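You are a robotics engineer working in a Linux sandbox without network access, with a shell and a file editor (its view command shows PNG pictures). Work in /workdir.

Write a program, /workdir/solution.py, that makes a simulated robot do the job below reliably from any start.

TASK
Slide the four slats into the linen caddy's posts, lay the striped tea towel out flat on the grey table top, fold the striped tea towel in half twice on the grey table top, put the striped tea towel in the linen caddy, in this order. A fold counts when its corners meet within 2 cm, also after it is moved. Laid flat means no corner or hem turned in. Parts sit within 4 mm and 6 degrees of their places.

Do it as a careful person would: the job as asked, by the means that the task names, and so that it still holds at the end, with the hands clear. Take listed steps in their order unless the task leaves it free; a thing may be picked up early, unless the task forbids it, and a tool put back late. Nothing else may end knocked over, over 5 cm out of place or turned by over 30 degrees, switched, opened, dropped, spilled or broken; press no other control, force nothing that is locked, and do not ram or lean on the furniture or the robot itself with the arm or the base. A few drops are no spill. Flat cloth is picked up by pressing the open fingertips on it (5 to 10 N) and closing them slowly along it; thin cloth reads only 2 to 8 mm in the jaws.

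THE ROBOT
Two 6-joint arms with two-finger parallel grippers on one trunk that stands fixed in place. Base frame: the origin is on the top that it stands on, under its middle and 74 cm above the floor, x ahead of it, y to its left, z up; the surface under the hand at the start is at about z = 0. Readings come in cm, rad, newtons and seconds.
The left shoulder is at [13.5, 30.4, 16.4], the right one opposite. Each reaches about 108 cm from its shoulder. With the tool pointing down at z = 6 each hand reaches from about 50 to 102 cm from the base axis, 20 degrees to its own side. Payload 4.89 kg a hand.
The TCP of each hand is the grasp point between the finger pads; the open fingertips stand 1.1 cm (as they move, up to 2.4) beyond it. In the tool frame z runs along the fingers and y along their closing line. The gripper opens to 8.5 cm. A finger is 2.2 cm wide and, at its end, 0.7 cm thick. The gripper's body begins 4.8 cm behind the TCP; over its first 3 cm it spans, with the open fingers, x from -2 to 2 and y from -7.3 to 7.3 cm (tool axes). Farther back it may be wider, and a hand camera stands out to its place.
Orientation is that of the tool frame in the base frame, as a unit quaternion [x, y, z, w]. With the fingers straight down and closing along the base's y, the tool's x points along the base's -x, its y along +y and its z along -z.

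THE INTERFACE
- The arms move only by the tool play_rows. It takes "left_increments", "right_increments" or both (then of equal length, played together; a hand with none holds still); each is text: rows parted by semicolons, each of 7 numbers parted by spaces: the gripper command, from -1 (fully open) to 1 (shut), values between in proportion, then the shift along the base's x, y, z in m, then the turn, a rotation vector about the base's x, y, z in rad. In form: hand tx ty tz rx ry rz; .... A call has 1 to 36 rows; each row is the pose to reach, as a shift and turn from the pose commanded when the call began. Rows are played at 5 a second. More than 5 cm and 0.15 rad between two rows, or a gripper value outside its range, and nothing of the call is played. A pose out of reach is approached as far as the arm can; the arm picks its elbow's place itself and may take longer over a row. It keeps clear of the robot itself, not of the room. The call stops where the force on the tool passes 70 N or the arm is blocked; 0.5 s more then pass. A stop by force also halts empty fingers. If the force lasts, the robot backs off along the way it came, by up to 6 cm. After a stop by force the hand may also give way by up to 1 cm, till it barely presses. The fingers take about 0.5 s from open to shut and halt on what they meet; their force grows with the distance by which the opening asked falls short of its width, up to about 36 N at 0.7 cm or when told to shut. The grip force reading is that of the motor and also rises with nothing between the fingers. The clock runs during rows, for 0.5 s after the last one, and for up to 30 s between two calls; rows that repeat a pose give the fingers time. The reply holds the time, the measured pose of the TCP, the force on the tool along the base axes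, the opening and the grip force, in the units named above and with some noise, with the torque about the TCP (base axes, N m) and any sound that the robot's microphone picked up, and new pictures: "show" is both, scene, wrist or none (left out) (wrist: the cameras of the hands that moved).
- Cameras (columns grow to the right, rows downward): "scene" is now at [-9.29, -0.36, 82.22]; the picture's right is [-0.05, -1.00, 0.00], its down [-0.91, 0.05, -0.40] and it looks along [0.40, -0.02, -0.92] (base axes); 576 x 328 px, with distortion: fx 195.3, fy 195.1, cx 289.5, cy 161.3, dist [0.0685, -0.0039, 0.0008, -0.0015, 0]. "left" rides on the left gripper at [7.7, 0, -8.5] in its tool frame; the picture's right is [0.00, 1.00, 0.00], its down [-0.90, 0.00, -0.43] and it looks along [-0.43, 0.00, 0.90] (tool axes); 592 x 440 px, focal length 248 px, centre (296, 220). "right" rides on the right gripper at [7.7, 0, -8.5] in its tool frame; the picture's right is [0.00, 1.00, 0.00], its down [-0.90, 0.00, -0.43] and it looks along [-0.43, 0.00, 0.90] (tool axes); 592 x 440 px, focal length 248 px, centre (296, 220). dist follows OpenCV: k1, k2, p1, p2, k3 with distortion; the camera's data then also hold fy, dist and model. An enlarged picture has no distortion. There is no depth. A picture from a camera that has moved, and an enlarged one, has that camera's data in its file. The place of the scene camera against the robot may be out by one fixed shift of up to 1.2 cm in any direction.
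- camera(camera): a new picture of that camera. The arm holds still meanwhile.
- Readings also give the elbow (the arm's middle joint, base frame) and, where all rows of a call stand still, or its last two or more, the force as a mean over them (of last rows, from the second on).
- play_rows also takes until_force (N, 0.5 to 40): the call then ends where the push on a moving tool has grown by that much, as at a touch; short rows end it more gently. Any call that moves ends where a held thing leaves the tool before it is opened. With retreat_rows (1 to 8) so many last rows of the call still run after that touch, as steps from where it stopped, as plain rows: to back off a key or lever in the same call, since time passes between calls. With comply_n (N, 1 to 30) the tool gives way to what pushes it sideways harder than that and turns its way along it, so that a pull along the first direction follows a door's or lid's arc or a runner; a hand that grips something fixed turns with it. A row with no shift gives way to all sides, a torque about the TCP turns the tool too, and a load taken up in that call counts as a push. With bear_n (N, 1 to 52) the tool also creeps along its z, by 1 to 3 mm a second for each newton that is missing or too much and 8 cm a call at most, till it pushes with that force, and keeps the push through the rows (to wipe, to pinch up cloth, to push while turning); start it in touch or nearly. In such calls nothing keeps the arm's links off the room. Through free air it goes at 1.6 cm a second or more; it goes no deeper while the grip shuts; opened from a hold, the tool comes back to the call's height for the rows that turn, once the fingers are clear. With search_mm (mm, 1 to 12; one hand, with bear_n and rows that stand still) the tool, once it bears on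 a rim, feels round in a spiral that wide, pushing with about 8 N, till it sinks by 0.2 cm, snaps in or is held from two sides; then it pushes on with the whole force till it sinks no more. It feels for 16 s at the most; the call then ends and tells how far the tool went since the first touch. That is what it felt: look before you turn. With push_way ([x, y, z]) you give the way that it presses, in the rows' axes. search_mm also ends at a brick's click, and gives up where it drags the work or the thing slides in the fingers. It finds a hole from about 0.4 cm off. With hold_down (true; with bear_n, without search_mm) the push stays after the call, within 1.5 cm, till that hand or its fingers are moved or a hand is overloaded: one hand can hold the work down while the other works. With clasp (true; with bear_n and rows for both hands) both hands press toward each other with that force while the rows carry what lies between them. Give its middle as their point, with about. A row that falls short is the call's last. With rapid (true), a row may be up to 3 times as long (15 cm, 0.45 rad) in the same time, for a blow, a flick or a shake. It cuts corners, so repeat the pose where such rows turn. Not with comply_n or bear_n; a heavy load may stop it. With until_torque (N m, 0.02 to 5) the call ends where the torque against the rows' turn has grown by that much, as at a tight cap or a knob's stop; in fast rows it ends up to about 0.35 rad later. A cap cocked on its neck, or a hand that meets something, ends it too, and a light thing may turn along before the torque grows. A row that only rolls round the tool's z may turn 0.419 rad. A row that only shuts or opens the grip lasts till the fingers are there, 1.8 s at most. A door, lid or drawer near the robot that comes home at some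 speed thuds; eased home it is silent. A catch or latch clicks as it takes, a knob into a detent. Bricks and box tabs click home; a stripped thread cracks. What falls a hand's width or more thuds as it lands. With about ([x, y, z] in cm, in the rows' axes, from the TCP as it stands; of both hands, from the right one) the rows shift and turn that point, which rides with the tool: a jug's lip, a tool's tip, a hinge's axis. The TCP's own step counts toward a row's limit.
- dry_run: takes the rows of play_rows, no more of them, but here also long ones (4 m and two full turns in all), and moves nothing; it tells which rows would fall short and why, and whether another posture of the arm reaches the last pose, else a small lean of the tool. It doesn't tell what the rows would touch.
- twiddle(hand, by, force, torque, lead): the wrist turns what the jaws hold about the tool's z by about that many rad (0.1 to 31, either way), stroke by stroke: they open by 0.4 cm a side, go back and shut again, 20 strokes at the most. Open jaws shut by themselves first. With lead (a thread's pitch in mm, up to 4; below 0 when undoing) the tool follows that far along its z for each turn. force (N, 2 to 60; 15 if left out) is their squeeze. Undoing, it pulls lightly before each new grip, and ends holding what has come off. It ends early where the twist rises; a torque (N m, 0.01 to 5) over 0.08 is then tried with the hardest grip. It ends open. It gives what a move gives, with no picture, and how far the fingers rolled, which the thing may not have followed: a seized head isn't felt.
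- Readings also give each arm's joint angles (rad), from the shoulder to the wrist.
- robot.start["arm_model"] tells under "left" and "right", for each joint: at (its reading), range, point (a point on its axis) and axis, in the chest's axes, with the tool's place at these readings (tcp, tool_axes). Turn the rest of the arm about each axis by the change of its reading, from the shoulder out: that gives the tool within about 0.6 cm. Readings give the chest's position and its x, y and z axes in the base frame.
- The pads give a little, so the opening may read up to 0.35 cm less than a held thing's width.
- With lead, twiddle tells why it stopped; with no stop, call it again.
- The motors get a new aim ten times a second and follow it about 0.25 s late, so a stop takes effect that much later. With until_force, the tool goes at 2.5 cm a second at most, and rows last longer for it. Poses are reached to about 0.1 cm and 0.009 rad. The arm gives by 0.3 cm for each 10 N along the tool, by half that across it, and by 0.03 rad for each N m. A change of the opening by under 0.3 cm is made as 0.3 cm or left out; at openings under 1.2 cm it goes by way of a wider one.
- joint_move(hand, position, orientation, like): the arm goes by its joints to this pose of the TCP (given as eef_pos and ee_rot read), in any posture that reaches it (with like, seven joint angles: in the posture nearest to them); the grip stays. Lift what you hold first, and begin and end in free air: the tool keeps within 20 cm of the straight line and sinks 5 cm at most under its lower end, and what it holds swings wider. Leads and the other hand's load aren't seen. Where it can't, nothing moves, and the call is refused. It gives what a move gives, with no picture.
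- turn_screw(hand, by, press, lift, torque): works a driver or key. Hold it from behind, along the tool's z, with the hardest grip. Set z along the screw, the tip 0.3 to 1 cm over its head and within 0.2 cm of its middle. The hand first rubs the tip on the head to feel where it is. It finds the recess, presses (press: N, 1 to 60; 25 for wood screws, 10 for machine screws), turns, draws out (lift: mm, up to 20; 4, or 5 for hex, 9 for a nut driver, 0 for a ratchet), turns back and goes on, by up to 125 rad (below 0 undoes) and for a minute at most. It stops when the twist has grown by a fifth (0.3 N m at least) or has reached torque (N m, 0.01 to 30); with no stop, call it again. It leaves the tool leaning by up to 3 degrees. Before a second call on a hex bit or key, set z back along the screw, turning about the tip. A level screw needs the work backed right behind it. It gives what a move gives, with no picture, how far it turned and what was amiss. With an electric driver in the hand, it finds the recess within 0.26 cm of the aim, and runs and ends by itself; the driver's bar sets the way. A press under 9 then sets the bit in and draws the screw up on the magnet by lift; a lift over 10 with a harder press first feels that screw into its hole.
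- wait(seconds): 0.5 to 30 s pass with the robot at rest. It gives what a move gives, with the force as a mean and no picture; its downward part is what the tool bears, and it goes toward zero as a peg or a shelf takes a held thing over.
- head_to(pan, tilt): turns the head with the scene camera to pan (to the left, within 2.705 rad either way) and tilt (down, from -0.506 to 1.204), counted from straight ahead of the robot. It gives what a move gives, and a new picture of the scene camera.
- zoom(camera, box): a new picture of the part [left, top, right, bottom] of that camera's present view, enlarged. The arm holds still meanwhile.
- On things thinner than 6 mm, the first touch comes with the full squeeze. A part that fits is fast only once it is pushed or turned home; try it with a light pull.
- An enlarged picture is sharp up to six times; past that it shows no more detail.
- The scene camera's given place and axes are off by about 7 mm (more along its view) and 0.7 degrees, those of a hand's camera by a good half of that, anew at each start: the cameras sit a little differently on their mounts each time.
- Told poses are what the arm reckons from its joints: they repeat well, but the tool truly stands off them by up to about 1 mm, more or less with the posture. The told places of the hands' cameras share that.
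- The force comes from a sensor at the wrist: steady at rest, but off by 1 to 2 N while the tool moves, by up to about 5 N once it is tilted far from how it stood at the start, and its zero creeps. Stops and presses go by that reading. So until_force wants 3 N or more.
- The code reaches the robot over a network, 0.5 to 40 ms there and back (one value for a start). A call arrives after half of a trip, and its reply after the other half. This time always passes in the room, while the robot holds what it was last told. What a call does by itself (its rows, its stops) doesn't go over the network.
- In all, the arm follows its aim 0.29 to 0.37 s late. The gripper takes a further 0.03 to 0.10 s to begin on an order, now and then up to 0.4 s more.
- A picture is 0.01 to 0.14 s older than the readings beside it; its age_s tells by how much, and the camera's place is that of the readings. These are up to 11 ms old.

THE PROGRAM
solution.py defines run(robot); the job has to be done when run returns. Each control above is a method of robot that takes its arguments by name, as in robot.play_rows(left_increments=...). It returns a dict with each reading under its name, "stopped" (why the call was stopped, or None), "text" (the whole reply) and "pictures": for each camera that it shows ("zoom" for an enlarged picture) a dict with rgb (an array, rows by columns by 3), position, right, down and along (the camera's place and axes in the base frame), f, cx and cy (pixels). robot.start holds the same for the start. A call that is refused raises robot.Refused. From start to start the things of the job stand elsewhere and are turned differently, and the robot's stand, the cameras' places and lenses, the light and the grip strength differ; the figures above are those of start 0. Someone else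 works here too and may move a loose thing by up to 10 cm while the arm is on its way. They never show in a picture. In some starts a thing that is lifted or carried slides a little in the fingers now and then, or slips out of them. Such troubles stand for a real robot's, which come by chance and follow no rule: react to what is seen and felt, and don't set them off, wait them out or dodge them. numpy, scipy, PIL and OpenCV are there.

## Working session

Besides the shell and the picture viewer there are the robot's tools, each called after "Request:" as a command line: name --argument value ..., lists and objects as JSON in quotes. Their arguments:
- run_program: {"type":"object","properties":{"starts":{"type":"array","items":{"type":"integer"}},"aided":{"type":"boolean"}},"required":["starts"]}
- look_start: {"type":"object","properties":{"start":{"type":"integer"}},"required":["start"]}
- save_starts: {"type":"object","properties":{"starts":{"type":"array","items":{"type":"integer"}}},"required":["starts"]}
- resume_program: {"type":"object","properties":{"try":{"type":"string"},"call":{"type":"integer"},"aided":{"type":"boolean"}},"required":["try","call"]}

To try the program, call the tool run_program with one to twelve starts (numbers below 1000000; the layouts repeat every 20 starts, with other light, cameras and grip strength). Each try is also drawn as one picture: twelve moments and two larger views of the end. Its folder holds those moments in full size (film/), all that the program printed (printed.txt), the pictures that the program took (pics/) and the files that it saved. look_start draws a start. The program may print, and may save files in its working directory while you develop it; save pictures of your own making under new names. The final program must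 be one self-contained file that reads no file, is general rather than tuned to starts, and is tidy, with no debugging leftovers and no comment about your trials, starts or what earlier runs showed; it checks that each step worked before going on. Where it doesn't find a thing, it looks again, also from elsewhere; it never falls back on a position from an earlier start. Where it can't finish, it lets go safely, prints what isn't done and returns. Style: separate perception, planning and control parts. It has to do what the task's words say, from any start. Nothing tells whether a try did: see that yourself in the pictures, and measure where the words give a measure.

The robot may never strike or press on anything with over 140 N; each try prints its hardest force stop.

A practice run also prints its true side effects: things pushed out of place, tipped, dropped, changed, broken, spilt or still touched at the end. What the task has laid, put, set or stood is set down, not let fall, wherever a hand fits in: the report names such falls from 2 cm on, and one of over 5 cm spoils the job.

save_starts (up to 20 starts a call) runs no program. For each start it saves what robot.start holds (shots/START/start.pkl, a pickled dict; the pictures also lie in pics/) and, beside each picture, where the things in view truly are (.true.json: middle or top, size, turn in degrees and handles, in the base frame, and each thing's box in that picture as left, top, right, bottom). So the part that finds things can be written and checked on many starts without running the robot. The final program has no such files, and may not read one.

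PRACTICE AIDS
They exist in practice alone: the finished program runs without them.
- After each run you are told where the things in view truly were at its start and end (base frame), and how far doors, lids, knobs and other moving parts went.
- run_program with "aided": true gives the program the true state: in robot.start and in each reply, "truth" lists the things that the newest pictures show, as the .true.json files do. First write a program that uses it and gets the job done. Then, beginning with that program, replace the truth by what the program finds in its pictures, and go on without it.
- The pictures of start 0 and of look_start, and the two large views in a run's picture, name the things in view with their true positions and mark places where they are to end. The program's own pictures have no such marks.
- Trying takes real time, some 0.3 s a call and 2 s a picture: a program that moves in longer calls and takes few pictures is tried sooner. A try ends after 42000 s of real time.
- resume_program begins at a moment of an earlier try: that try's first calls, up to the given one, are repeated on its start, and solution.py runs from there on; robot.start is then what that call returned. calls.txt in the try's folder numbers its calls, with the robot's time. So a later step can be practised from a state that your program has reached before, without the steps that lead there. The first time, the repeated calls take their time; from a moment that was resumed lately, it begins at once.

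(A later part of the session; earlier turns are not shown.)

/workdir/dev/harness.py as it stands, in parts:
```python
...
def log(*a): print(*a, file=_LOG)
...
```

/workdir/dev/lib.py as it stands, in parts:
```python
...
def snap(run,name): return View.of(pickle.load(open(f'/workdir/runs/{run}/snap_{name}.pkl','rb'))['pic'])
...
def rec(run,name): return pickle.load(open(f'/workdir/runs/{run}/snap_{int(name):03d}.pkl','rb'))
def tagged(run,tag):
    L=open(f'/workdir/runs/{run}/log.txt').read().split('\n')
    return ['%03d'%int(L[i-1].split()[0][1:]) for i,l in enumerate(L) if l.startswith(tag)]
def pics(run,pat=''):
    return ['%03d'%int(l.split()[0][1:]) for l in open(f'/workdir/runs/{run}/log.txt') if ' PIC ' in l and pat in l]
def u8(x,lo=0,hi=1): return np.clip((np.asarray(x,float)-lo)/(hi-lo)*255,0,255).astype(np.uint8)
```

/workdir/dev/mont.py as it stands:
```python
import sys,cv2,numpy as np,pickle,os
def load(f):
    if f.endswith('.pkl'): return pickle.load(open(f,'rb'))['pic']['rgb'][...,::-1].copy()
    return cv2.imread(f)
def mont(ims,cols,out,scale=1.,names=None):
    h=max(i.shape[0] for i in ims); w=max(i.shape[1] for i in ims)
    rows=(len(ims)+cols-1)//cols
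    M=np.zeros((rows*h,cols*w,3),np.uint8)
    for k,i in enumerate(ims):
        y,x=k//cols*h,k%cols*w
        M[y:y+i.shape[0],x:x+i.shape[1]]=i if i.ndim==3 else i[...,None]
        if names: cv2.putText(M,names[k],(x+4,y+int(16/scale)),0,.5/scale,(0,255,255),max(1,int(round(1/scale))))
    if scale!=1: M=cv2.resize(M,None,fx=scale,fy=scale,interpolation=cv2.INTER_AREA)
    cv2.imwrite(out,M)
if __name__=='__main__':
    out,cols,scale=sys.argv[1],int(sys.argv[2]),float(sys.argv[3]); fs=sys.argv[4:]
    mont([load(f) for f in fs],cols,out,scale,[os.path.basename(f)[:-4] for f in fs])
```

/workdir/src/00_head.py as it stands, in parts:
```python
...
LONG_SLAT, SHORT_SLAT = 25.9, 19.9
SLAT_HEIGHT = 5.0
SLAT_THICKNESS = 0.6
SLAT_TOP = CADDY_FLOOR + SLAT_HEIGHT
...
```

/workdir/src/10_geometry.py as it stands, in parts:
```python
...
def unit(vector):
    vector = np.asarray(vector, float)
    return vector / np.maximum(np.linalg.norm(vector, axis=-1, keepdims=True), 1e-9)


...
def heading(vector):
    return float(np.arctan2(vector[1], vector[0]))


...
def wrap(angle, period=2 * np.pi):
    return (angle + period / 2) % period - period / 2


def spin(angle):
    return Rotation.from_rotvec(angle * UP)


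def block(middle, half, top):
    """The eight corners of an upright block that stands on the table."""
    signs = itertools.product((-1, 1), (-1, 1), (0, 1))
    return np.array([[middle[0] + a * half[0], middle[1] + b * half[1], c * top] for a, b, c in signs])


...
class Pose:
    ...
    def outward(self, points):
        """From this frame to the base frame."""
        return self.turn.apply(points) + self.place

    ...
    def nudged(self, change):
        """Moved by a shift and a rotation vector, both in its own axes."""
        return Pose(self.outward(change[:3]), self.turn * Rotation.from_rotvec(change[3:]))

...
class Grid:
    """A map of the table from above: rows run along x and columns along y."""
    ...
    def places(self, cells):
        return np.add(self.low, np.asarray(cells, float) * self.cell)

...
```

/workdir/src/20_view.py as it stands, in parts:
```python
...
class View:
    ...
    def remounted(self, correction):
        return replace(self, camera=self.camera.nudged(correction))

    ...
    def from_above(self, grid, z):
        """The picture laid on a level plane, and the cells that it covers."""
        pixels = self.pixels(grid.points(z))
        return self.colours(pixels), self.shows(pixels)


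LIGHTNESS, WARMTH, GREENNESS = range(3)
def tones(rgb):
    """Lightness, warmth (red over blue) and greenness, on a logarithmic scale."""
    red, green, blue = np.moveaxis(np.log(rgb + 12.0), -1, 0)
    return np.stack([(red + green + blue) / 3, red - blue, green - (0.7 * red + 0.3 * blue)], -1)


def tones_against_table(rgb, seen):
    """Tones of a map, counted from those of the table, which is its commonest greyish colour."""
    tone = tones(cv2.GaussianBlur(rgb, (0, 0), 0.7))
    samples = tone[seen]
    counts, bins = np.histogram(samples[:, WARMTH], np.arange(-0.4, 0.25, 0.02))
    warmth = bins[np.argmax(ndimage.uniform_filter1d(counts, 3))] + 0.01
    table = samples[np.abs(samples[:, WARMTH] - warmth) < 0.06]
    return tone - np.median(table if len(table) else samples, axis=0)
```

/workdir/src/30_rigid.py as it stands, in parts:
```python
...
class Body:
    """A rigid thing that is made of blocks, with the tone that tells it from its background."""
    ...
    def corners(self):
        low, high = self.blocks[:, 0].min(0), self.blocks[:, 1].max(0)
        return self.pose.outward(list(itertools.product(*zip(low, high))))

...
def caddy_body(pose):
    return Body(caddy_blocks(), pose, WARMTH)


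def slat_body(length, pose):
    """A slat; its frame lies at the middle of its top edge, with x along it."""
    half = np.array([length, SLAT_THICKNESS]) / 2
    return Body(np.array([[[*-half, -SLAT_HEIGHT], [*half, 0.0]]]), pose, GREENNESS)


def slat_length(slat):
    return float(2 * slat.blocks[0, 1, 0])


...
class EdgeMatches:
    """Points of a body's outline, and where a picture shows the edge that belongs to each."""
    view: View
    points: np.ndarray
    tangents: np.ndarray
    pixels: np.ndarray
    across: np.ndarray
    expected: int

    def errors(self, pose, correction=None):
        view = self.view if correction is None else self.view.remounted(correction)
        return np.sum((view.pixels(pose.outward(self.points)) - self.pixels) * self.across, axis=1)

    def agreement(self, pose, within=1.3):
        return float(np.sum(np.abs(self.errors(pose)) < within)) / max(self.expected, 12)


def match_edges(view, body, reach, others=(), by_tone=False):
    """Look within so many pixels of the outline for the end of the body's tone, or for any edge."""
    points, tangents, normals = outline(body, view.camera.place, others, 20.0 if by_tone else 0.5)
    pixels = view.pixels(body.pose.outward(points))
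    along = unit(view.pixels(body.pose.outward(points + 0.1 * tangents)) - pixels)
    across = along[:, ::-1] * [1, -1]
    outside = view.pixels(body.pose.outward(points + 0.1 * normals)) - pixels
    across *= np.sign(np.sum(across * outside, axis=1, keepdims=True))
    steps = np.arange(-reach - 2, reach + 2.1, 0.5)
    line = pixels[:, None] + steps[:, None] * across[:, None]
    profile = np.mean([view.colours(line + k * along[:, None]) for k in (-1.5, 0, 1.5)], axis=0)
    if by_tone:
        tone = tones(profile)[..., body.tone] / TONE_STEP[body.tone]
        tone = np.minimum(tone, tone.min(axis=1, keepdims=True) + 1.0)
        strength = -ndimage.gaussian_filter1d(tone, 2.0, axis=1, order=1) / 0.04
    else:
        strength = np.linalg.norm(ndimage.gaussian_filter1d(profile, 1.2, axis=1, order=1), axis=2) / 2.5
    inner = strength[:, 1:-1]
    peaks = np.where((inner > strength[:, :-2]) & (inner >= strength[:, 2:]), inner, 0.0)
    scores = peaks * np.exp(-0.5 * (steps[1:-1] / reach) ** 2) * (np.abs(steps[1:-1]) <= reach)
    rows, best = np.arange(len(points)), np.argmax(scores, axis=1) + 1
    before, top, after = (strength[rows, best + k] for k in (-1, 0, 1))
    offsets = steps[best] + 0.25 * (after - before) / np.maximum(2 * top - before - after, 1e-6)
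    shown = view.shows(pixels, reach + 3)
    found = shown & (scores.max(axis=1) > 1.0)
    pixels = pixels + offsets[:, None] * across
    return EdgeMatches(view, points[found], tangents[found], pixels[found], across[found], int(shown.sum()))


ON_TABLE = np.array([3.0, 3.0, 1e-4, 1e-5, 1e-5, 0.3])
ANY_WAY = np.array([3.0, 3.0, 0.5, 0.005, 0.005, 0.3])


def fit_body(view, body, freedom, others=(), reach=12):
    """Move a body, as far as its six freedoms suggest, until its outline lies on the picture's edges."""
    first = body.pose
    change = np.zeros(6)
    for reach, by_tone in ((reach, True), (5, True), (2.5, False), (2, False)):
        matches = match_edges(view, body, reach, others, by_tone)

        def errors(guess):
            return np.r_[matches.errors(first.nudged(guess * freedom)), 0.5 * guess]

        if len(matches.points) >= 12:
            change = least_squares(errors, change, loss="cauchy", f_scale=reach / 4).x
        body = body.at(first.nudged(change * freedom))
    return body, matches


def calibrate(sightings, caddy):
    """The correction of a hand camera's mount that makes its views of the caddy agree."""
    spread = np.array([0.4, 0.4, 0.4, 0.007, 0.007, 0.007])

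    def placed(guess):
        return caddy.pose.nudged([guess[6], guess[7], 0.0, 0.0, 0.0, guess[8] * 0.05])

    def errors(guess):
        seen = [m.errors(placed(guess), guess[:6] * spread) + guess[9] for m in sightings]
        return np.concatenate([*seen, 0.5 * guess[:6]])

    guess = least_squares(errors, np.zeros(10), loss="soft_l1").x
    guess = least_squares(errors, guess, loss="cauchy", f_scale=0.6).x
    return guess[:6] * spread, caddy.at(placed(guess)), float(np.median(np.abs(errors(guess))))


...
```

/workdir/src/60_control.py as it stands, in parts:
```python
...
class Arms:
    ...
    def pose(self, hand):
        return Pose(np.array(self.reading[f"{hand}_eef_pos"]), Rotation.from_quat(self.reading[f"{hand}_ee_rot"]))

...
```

View /workdir/v/a.png

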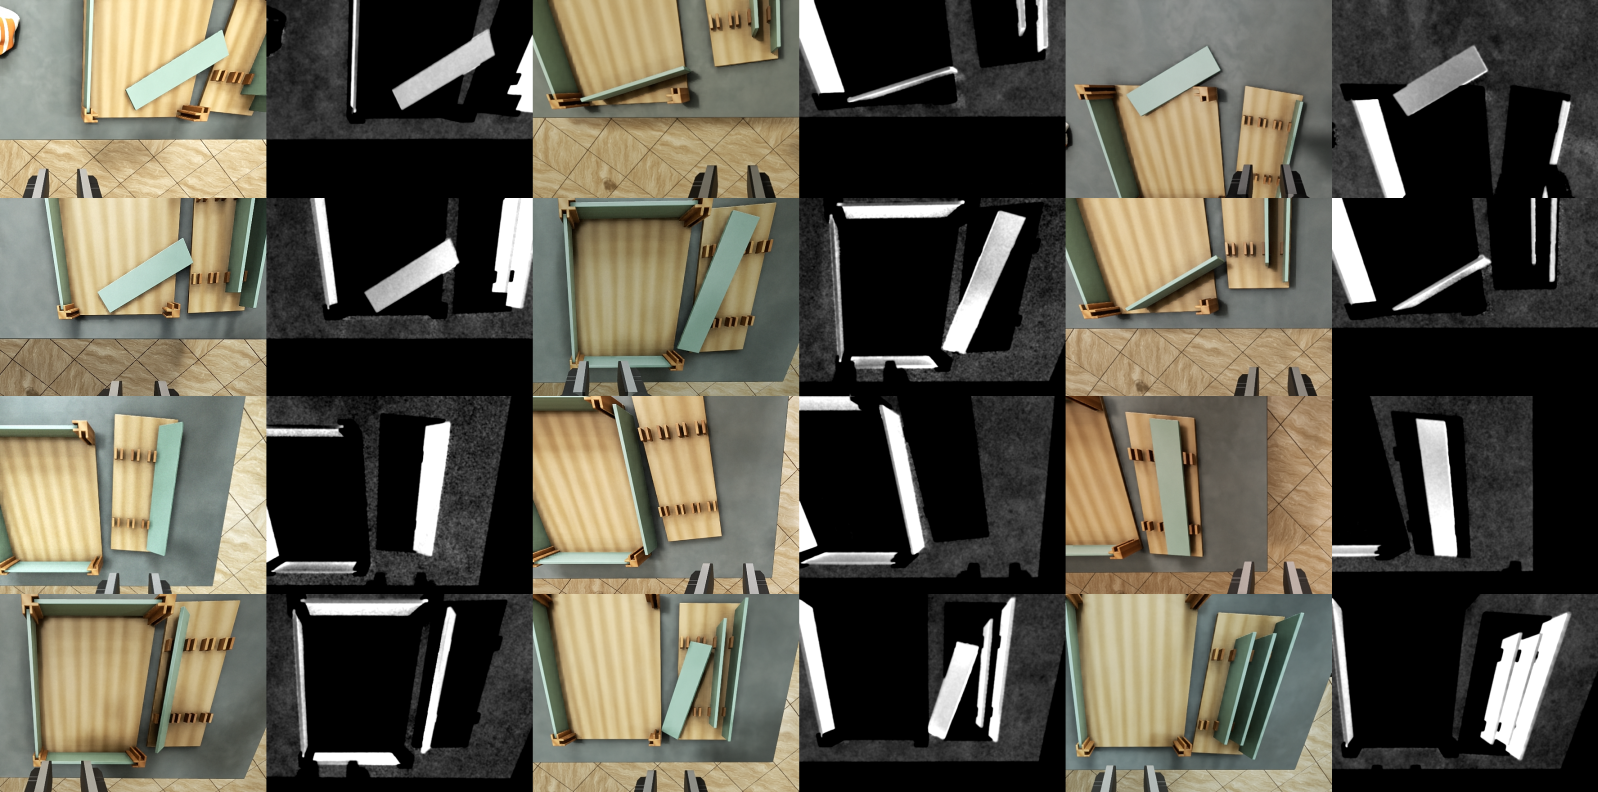

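```bash
cd /workdir; python3 - <<'E'
p='src/20_view.py'; s=open(p).read()
s=s.replace('''def tones_against_table(rgb, seen):
    """Tones of a map, counted from those of the table, which is its commonest greyish colour."""
    tone = tones(cv2.GaussianBlur(rgb, (0, 0), 0.7))
    samples = tone[seen]
''','''def tones_against_table(rgb, seen=None):
    """Tones of a picture, counted from those of the table, which is its commonest greyish colour."""
    tone = tones(cv2.GaussianBlur(rgb.astype(np.float32), (0, 0), 0.7))
    samples = tone.reshape(-1, 3) if seen is None else tone[seen]
''')
open(p,'w').write(s)
p='src/30_rigid.py'; s=open(p).read()
a=s.index('def slat_body'); b=s.index('def slat_length')
s=s[:a]+'''def slat_body(length, pose):
    """A slat; its frame lies at its middle, with x along it and y through it."""
    half = np.array([length, SLAT_THICKNESS, SLAT_HEIGHT]) / 2
    return Body(np.array([[-half, half]]), pose, GREENNESS)


'''+s[b:]
a=s.index('    def agreement'); b=s.index('def match_edges')
s=s[:a].rstrip()+'\n\n\n'+s[b:]
a=s.index('ON_TABLE = '); b=s.index('def calibrate')
s=s[:a]+'''ON_TABLE = np.array([3.0, 3.0, 1e-4, 1e-5, 1e-5, 0.3])
NEARLY_ON_TABLE = np.array([3.0, 3.0, 0.5, 0.005, 0.005, 0.3])
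ANY_WAY = np.array([0.5, 0.5, 0.5, 0.1, 0.05, 0.05])


@dataclass(frozen=True)
class Fit:
    body: Body
    matches: list

    @property
    def agreement(self):
        """The share of the outline that lies on an edge."""
        close = sum(np.sum(np.abs(each.errors(self.body.pose)) < 1.3) for each in self.matches)
        return float(close) / max(sum(each.expected for each in self.matches), 12)


def fit_body(views, body, freedom, others=(), reach=12):
    """Move a body, as far as its six freedoms suggest, until its outline lies on the pictures' edges."""
    first = body.pose
    change = np.zeros(6)
    for reach, by_tone in ((reach, True), (5, True), (2.5, False), (2, False)):
        matches = [match_edges(view, body, reach, others, by_tone) for view in views]

        def errors(guess):
            return np.concatenate([*(each.errors(first.nudged(guess * freedom)) for each in matches), 0.5 * guess])

        if sum(len(each.points) for each in matches) >= 12:
            change = least_squares(errors, change, loss="cauchy", f_scale=reach / 4).x
        body = body.at(first.nudged(change * freedom))
    return Fit(body, matches)


'''+s[b:]
s=s.replace('''    pixels = view.pixels(body.pose.outward(points))
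    along =''','''    if not len(points):
        return EdgeMatches(view, points, points[:, :2], points[:, :2], 0)
    pixels = view.pixels(body.pose.outward(points))
    along =''').replace('''    tangents: np.ndarray
    pixels''','''    pixels''').replace('points[found], tangents[found], pixels[found]','points[found], pixels[found]')
s+='''

def slat_colour(rgb, seen=None):
    """How much each pixel looks like a slat, from -1 to 1; glare bleaches their green to white."""
    tone = tones_against_table(rgb, seen)
    green = np.clip((cv2.GaussianBlur(tone[..., GREENNESS], (0, 0), 0.7) - 0.02) / 0.012, -1, 1)
    return np.where(rgb[..., 1] > 246, np.where(rgb[..., 2] > 222, 1.0, -1.0), green).astype(np.float32)


def spot_green(view):
    """The middle and the direction of each patch that has the colour of the slats."""
    grid = Grid((10.0, -50.0), (80.0, 70.0), 0.4)
    rgb, seen = view.from_above(grid, SLAT_TOP / 2)
    green = ndimage.binary_opening(seen & (slat_colour(rgb, seen) > 0.9), np.ones((2, 2)))
    labels, count = ndimage.label(ndimage.binary_dilation(green, iterations=3))
    patches = [grid.places(np.argwhere(green & (labels == k + 1))) for k in range(count)]
    return [(patch.mean(axis=0), heading(main_axis(patch))) for patch in patches if len(patch) > 60]


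class SlatEvidence:
    """The green in several pictures that the slats known so far don't account for."""

    def __init__(self, views, known):
        self.views = views
        self.maps = [slat_colour(view.rgb) for view in views]
        for slat in known:
            self.discount(slat)

    def discount(self, slat):
        for view, green in zip(self.views, self.maps):
            hull = cv2.convexHull(view.pixels(slat.corners()).round().astype(np.int32))
            cv2.fillConvexPoly(green, hull, 0.0)
            cv2.polylines(green, [hull], True, 0.0, 3)

    def at(self, points):
        return np.array([ndimage.map_coordinates(green, np.moveaxis(view.pixels(points), -1, 0)[::-1], order=0)
                         for view, green in zip(self.views, self.maps)])

    def lumps(self, middle):
        """The connected parts of space that are green from every side, the largest first."""
        grid = Grid(tuple(middle[:2] - 26), tuple(middle[:2] + 26), 0.3)
        points = np.array([grid.points(z) for z in np.arange(0.3, 11.5, 0.4)])
        green = self.at(points)
        labels, _ = ndimage.label((green.min(axis=0) >= 0) & (green.sum(axis=0) > 1.2), np.ones((3, 3, 3)))
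        sizes = np.bincount(labels.ravel())[1:]
        return [points[labels == k + 1] for k in np.argsort(-sizes)[:5] if sizes[k] > 150]

    def cover(self, slat, places, turns):
        """For each pose, the green area that the slat would cover, less the area that isn't green."""
        half = slat.blocks[0, 1]
        rim = [(y, z) for y in (-1, 1) for z in np.linspace(-0.85, 0.85, 6)] + [(0, -1), (0, 1)]
        skin = np.array([(x, *rim[k * 5 % len(rim)]) for k, x in enumerate(np.linspace(-1, 1, 16 * len(rim)))])
        on_face = np.abs(skin[:, 1]) == 1
        points = places[:, None] + (skin * half) @ turns.inv().as_matrix()
        total = 0.0
        for view, green in zip(self.views, self.at(points)):
            sight = np.abs(turns.inv().apply(unit(places - view.camera.place)))
            total += green[:, on_face].mean(axis=1) * sight[:, 1] * half[2]
            total += green[:, ~on_face].mean(axis=1) * sight[:, 2] * half[1]
        return total * half[0]

    def best_cover(self, lump, length, standing):
        """Search at random, ever more narrowly, for the pose in which a slat covers this lump best."""
        axis, middle = main_axis(lump), (lump.min(axis=0) + lump.max(axis=0)) / 2
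        mean = np.r_[middle, heading(axis), -np.arcsin(axis[2]), 0.0]
        spread = np.array([1.0, 1.0, 1.0, 0.04, 0.06, 1.2])
        if standing:
            mean[[2, 4]], spread[[2, 4, 5]] = (SLAT_TOP - SLAT_HEIGHT / 2, 0.0), 0.0
        slat, chance = slat_body(length, None), np.random.default_rng(0)
        guesses = mean + spread * chance.normal(size=(100 if standing else 900, 6))
        for _ in range(8 if standing else 20):
            scores = self.cover(slat, guesses[:, :3], Rotation.from_euler("ZYX", guesses[:, 3:]))
            best = guesses[np.argsort(-scores)[:10]]
            spread *= 0.85
            guesses = np.r_[best, np.tile(best, (12, 1)) + 0.4 * spread * chance.normal(size=(120, 6))]
        best[0, 5] = wrap(best[0, 5], np.pi)
        return slat.at(Pose(best[0, :3], Rotation.from_euler("ZYX", best[0, 3:]))), float(scores.max())


def find_slats(views, middle, caddy, known, lengths):
    """Find slats of these lengths, standing, leaning or lying, beside the ones that are known."""
    evidence, lengths, guesses = SlatEvidence(views, known), list(lengths), []
    for lump in evidence.lumps(middle):
        extent = np.ptp(lump @ main_axis(lump))
        if lengths and extent > SHORT_SLAT / 2:
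            length = min(lengths, key=lambda each: abs(each + 0.5 - extent))
            lengths.remove(length)
            guesses.append([evidence.best_cover(lump, length, standing)[0] for standing in (True, False)])
    found = []
    for pair in guesses:
        others = [caddy, *known, *(other[0] for other in guesses if other is not pair)]
        fit = max((fit_body(views, guess, ANY_WAY, others, 5) for guess in pair), key=lambda fit: fit.agreement)
        if fit.agreement > 0.6:
            found.append(fit)
    return found
'''
open('src/30_rigid.py','w').write(s)
p='src/10_geometry.py'; s=open(p).read()
s=s.replace('''def block(''','''def main_axis(points):
    return np.linalg.eigh(np.cov(points.T))[1][:, -1]


def block(''')
open(p,'w').write(s)
E
cat > dev/t7.py <<'E'
from lib import *
for s in (2,4,13,21,26,28,30,31,34,35,36,32):
    run=f'011_start{s}'; cor,pl,yw=pickle.load(open(f'/workdir/runs/{run}/cal.pkl','rb')); caddy=caddy_body(Pose(pl,spin(yw)))
    N=tagged(run,'DROPVIEW'); V=[snap(run,n).remounted(cor) for n in N]
    T=[t for t in rec(run,pics(run,'scene')[-1])['truth'] if 'green slat' in t['name']]
    k=int([l for l in open(f'/workdir/runs/{run}/log.txt') if l.startswith('DROP ')][0].split()[1])
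    mk=lambda t,i: slat_body([25.9,19.9,19.9,25.9][i],Pose(np.array(t['centre']),spin(np.radians(t['yaw']))))
    known=[mk(t,i) for i,t in enumerate(T) if i!=k and not(s in(32,36) and i>k)]
    L=[[25.9,19.9,19.9,25.9][i] for i in range(4) if i==k or (s in(32,36) and i>k)]
    along=abs(np.cos(np.radians(T[k]['yaw'])))>.7
    t=time.time(); F=find_slats([V[i] for i in((0,1,2) if along else (0,3,4))],np.array(T[k]['centre'])+2,caddy,known,L)
    print(s,'true',[(t['centre'],wrap(t['yaw'],180),t['tilt']) for t in T[k:k+len(L)]],round(time.time()-t,1))
    for f in F: print('     ',f.body.pose.place,np.degrees(f.body.pose.turn.as_euler('ZYX')),slat_length(f.body),round(f.agreement,2))
    print('     green',[(p.round(1).tolist(),round(np.degrees(a))) for p,a in spot_green(snap(run,pics(run,'scene')[-1]))])
E
cd dev; python3 t7.py
```

```text
2 true [([52.6, 14.7, 1.1], -58.0, 90)] 0.6
      [52.546 14.635  1.151] [122.209   0.126 -90.351] 19.9 0.86
     green [([16.0, -29.3], 152), ([12.6, 25.5], -166), ([41.6, 63.1], -170), ([45.6, 30.8], 175), ([48.6, 12.7], 123), ([45.6, -24.7], 124), ([51.8, -27.6], 107), ([76.3, 6.7], -139)]
4 true [([65.2, 20.4, 3.3], -74.0, 0)] 0.5
      [65.179 20.427  3.341] [-74.468   0.079  -0.099] 19.9 0.96
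     green [([16.5, -29.5], 145), ([13.1, 33.0], 77), ([21.8, 66.2], -163), ([47.9, 44.2], -172), ([47.9, -16.6], -169), ([65.4, 21.1], 104), ([77.7, 13.3], 79)]
13 true [([34.1, 9.8, 1.0], -63.0, 95)] 0.7
      [34.058  9.863  1.002] [117.589   3.41   84.122] 19.9 0.84
     green [([16.3, -27.8], 156), ([13.8, 27.8], -173), ([15.6, 56.8], 72), ([33.2, 9.8], 118), ([46.5, 65.3], -174), ([51.6, 33.6], 171), ([64.1, 5.9], 88), ([77.0, 7.3], 55)]
21 true [([53.5, 13.3, 1.1], -60.0, 90)] 0.5
      [53.519 13.367  1.106] [120.026   0.082  89.082] 19.9 0.98
     green [([20.7, -45.7], 159), ([15.6, -27.6], 170), ([16.3, 49.0], 75), ([36.7, -24.4], 122), ([46.3, 33.8], -177), ([44.8, 66.3], -175), ([48.3, -23.0], 150), ([50.9, 14.2], 119), ([76.3, 8.6], -141)]
26 true [([44.6, 24.5, 2.5], -13.0, 90)] 0.5
      [44.645 24.501  2.534] [167.135   0.028  90.343] 25.9 0.98
     green [([15.1, -30.3], 178), ([18.4, 50.6], 72), ([31.0, 6.4], 90), ([44.0, 65.5], -174), ([42.7, -25.3], -176), ([44.2, 24.0], 166), ([59.2, 8.1], 88), ([76.6, 8.5], -137)]
28 true [([57.6, 13.3, 3.3], -64.0, 0)] 0.6
      [57.645 13.209  3.277] [116.367   0.04   -0.231] 19.9 0.99
     green [([16.8, -48.3], 168), ([17.1, -28.9], 156), ([13.6, 28.9], -168), ([46.2, 33.9], -178), ([44.3, 68.0], -178), ([59.6, 13.6], 117), ([77.4, 7.5], 74)]
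30 true [([43.2, 33.3, 2.9], -4.0, 51)] 0.5
      [43.182 33.229  2.911] [175.813   0.029  50.177] 25.9 0.98
     green [([17.8, -46.2], 163), ([17.3, -27.1], 152), ([12.8, 29.1], -158), ([16.9, 58.1], 69), ([42.2, 34.3], 177), ([30.2, 8.4], 90), ([40.7, 66.4], -174), ([45.9, -22.0], 121), ([58.3, 9.5], 87), ([76.6, 8.8], -137)]
31 true [([45.3, 20.4, 2.5], 1.0, 0)] 0.5
      [45.335 20.428  2.484] [-178.9      0.011   -2.599] 25.9 0.97
     green [([15.2, -29.6], -175), ([18.9, 50.9], 70), ([32.3, 7.8], 89), ([37.9, -26.1], 120), ([46.3, 66.3], -175), ([48.3, 20.7], -178), ([50.5, -24.9], 152), ([61.2, 7.8], 89), ([77.2, 8.0], 47)]
34 true [([53.1, 29.8, 2.5], -4.0, 90)] 0.6
      [53.096 29.888  2.531] [175.662  -0.001  90.104] 25.9 0.93
     green [([18.3, -27.9], 158), ([14.3, 28.5], -166), ([16.2, 58.1], 68), ([45.9, 67.0], -176), ([38.6, 7.9], 90), ([55.1, 30.1], 176), ([67.5, 8.0], 90)]
35 true [([44.7, 23.4, 2.8], 1.0, 42)] 0.5
      [44.73  23.389  2.844] [-178.901   -0.035  -41.663] 25.9 1.0
     green [([18.9, -47.7], 175), ([18.4, -28.0], 159), ([14.0, 29.5], -166), ([33.6, 8.6], 90), ([47.5, 24.7], -178), ([43.6, 68.8], -179), ([50.8, -23.4], 123), ([63.1, 9.0], 90), ([78.0, 8.5], 85)]
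36 true [([49.4, 24.3, 2.7], -19.0, 54), ([46.4, 31.0, 3.3], 0.0, 0), ([46.4, 34.4, 3.3], 0.0, 0)] 1.0
      [49.384 24.286  2.766] [161.491  -2.524  53.697] 19.9 0.99
      [46.385 34.337  3.373] [179.744   0.119  -0.175] 25.9 0.92
      [46.434 30.949  3.371] [179.77    0.099  -0.157] 19.9 0.94
     green [([16.6, -29.8], 155), ([13.4, 27.9], -168), ([44.2, 66.3], -176), ([48.9, 28.8], 154), ([77.2, 7.6], 69)]
32 true [([53.0, 26.7, 3.3], -3.0, 0), ([53.1, 30.1, 3.3], -3.0, 0), ([53.3, 33.5, 3.3], -3.0, 0)] 1.2
      [53.383 33.413  3.294] [176.827   0.043  -0.069] 25.9 0.96
      [53.198 30.007  3.322] [176.843   0.015   0.116] 19.9 0.93
      [53.013 26.677  3.286] [176.828   0.065  -0.518] 19.9 0.98
     green [([18.2, -28.9], 149), ([13.2, 28.7], -160), ([43.4, 66.7], -175), ([53.3, 31.8], 178), ([77.6, 8.1], 84)]
```

```bash
cd /workdir/dev; cat > t8.py <<'E'
from lib import *
ims=[]
for s in (2,4,13,26,30,36):
    run=f'011_start{s}'; v=snap(run,pics(run,'scene')[-1])
    grid = Grid((10.0, -50.0), (80.0, 70.0), 0.4)
    rgb, seen = v.from_above(grid, SLAT_TOP / 2); t=tones_against_table(rgb,seen)
    ims+=[rgb[...,::-1].astype(np.uint8),u8(t[...,2],-.02,.15)*seen]
mont(ims,4,'/workdir/v/a.png',1)
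E
python3 t8.py
```

```text
(no output)
```

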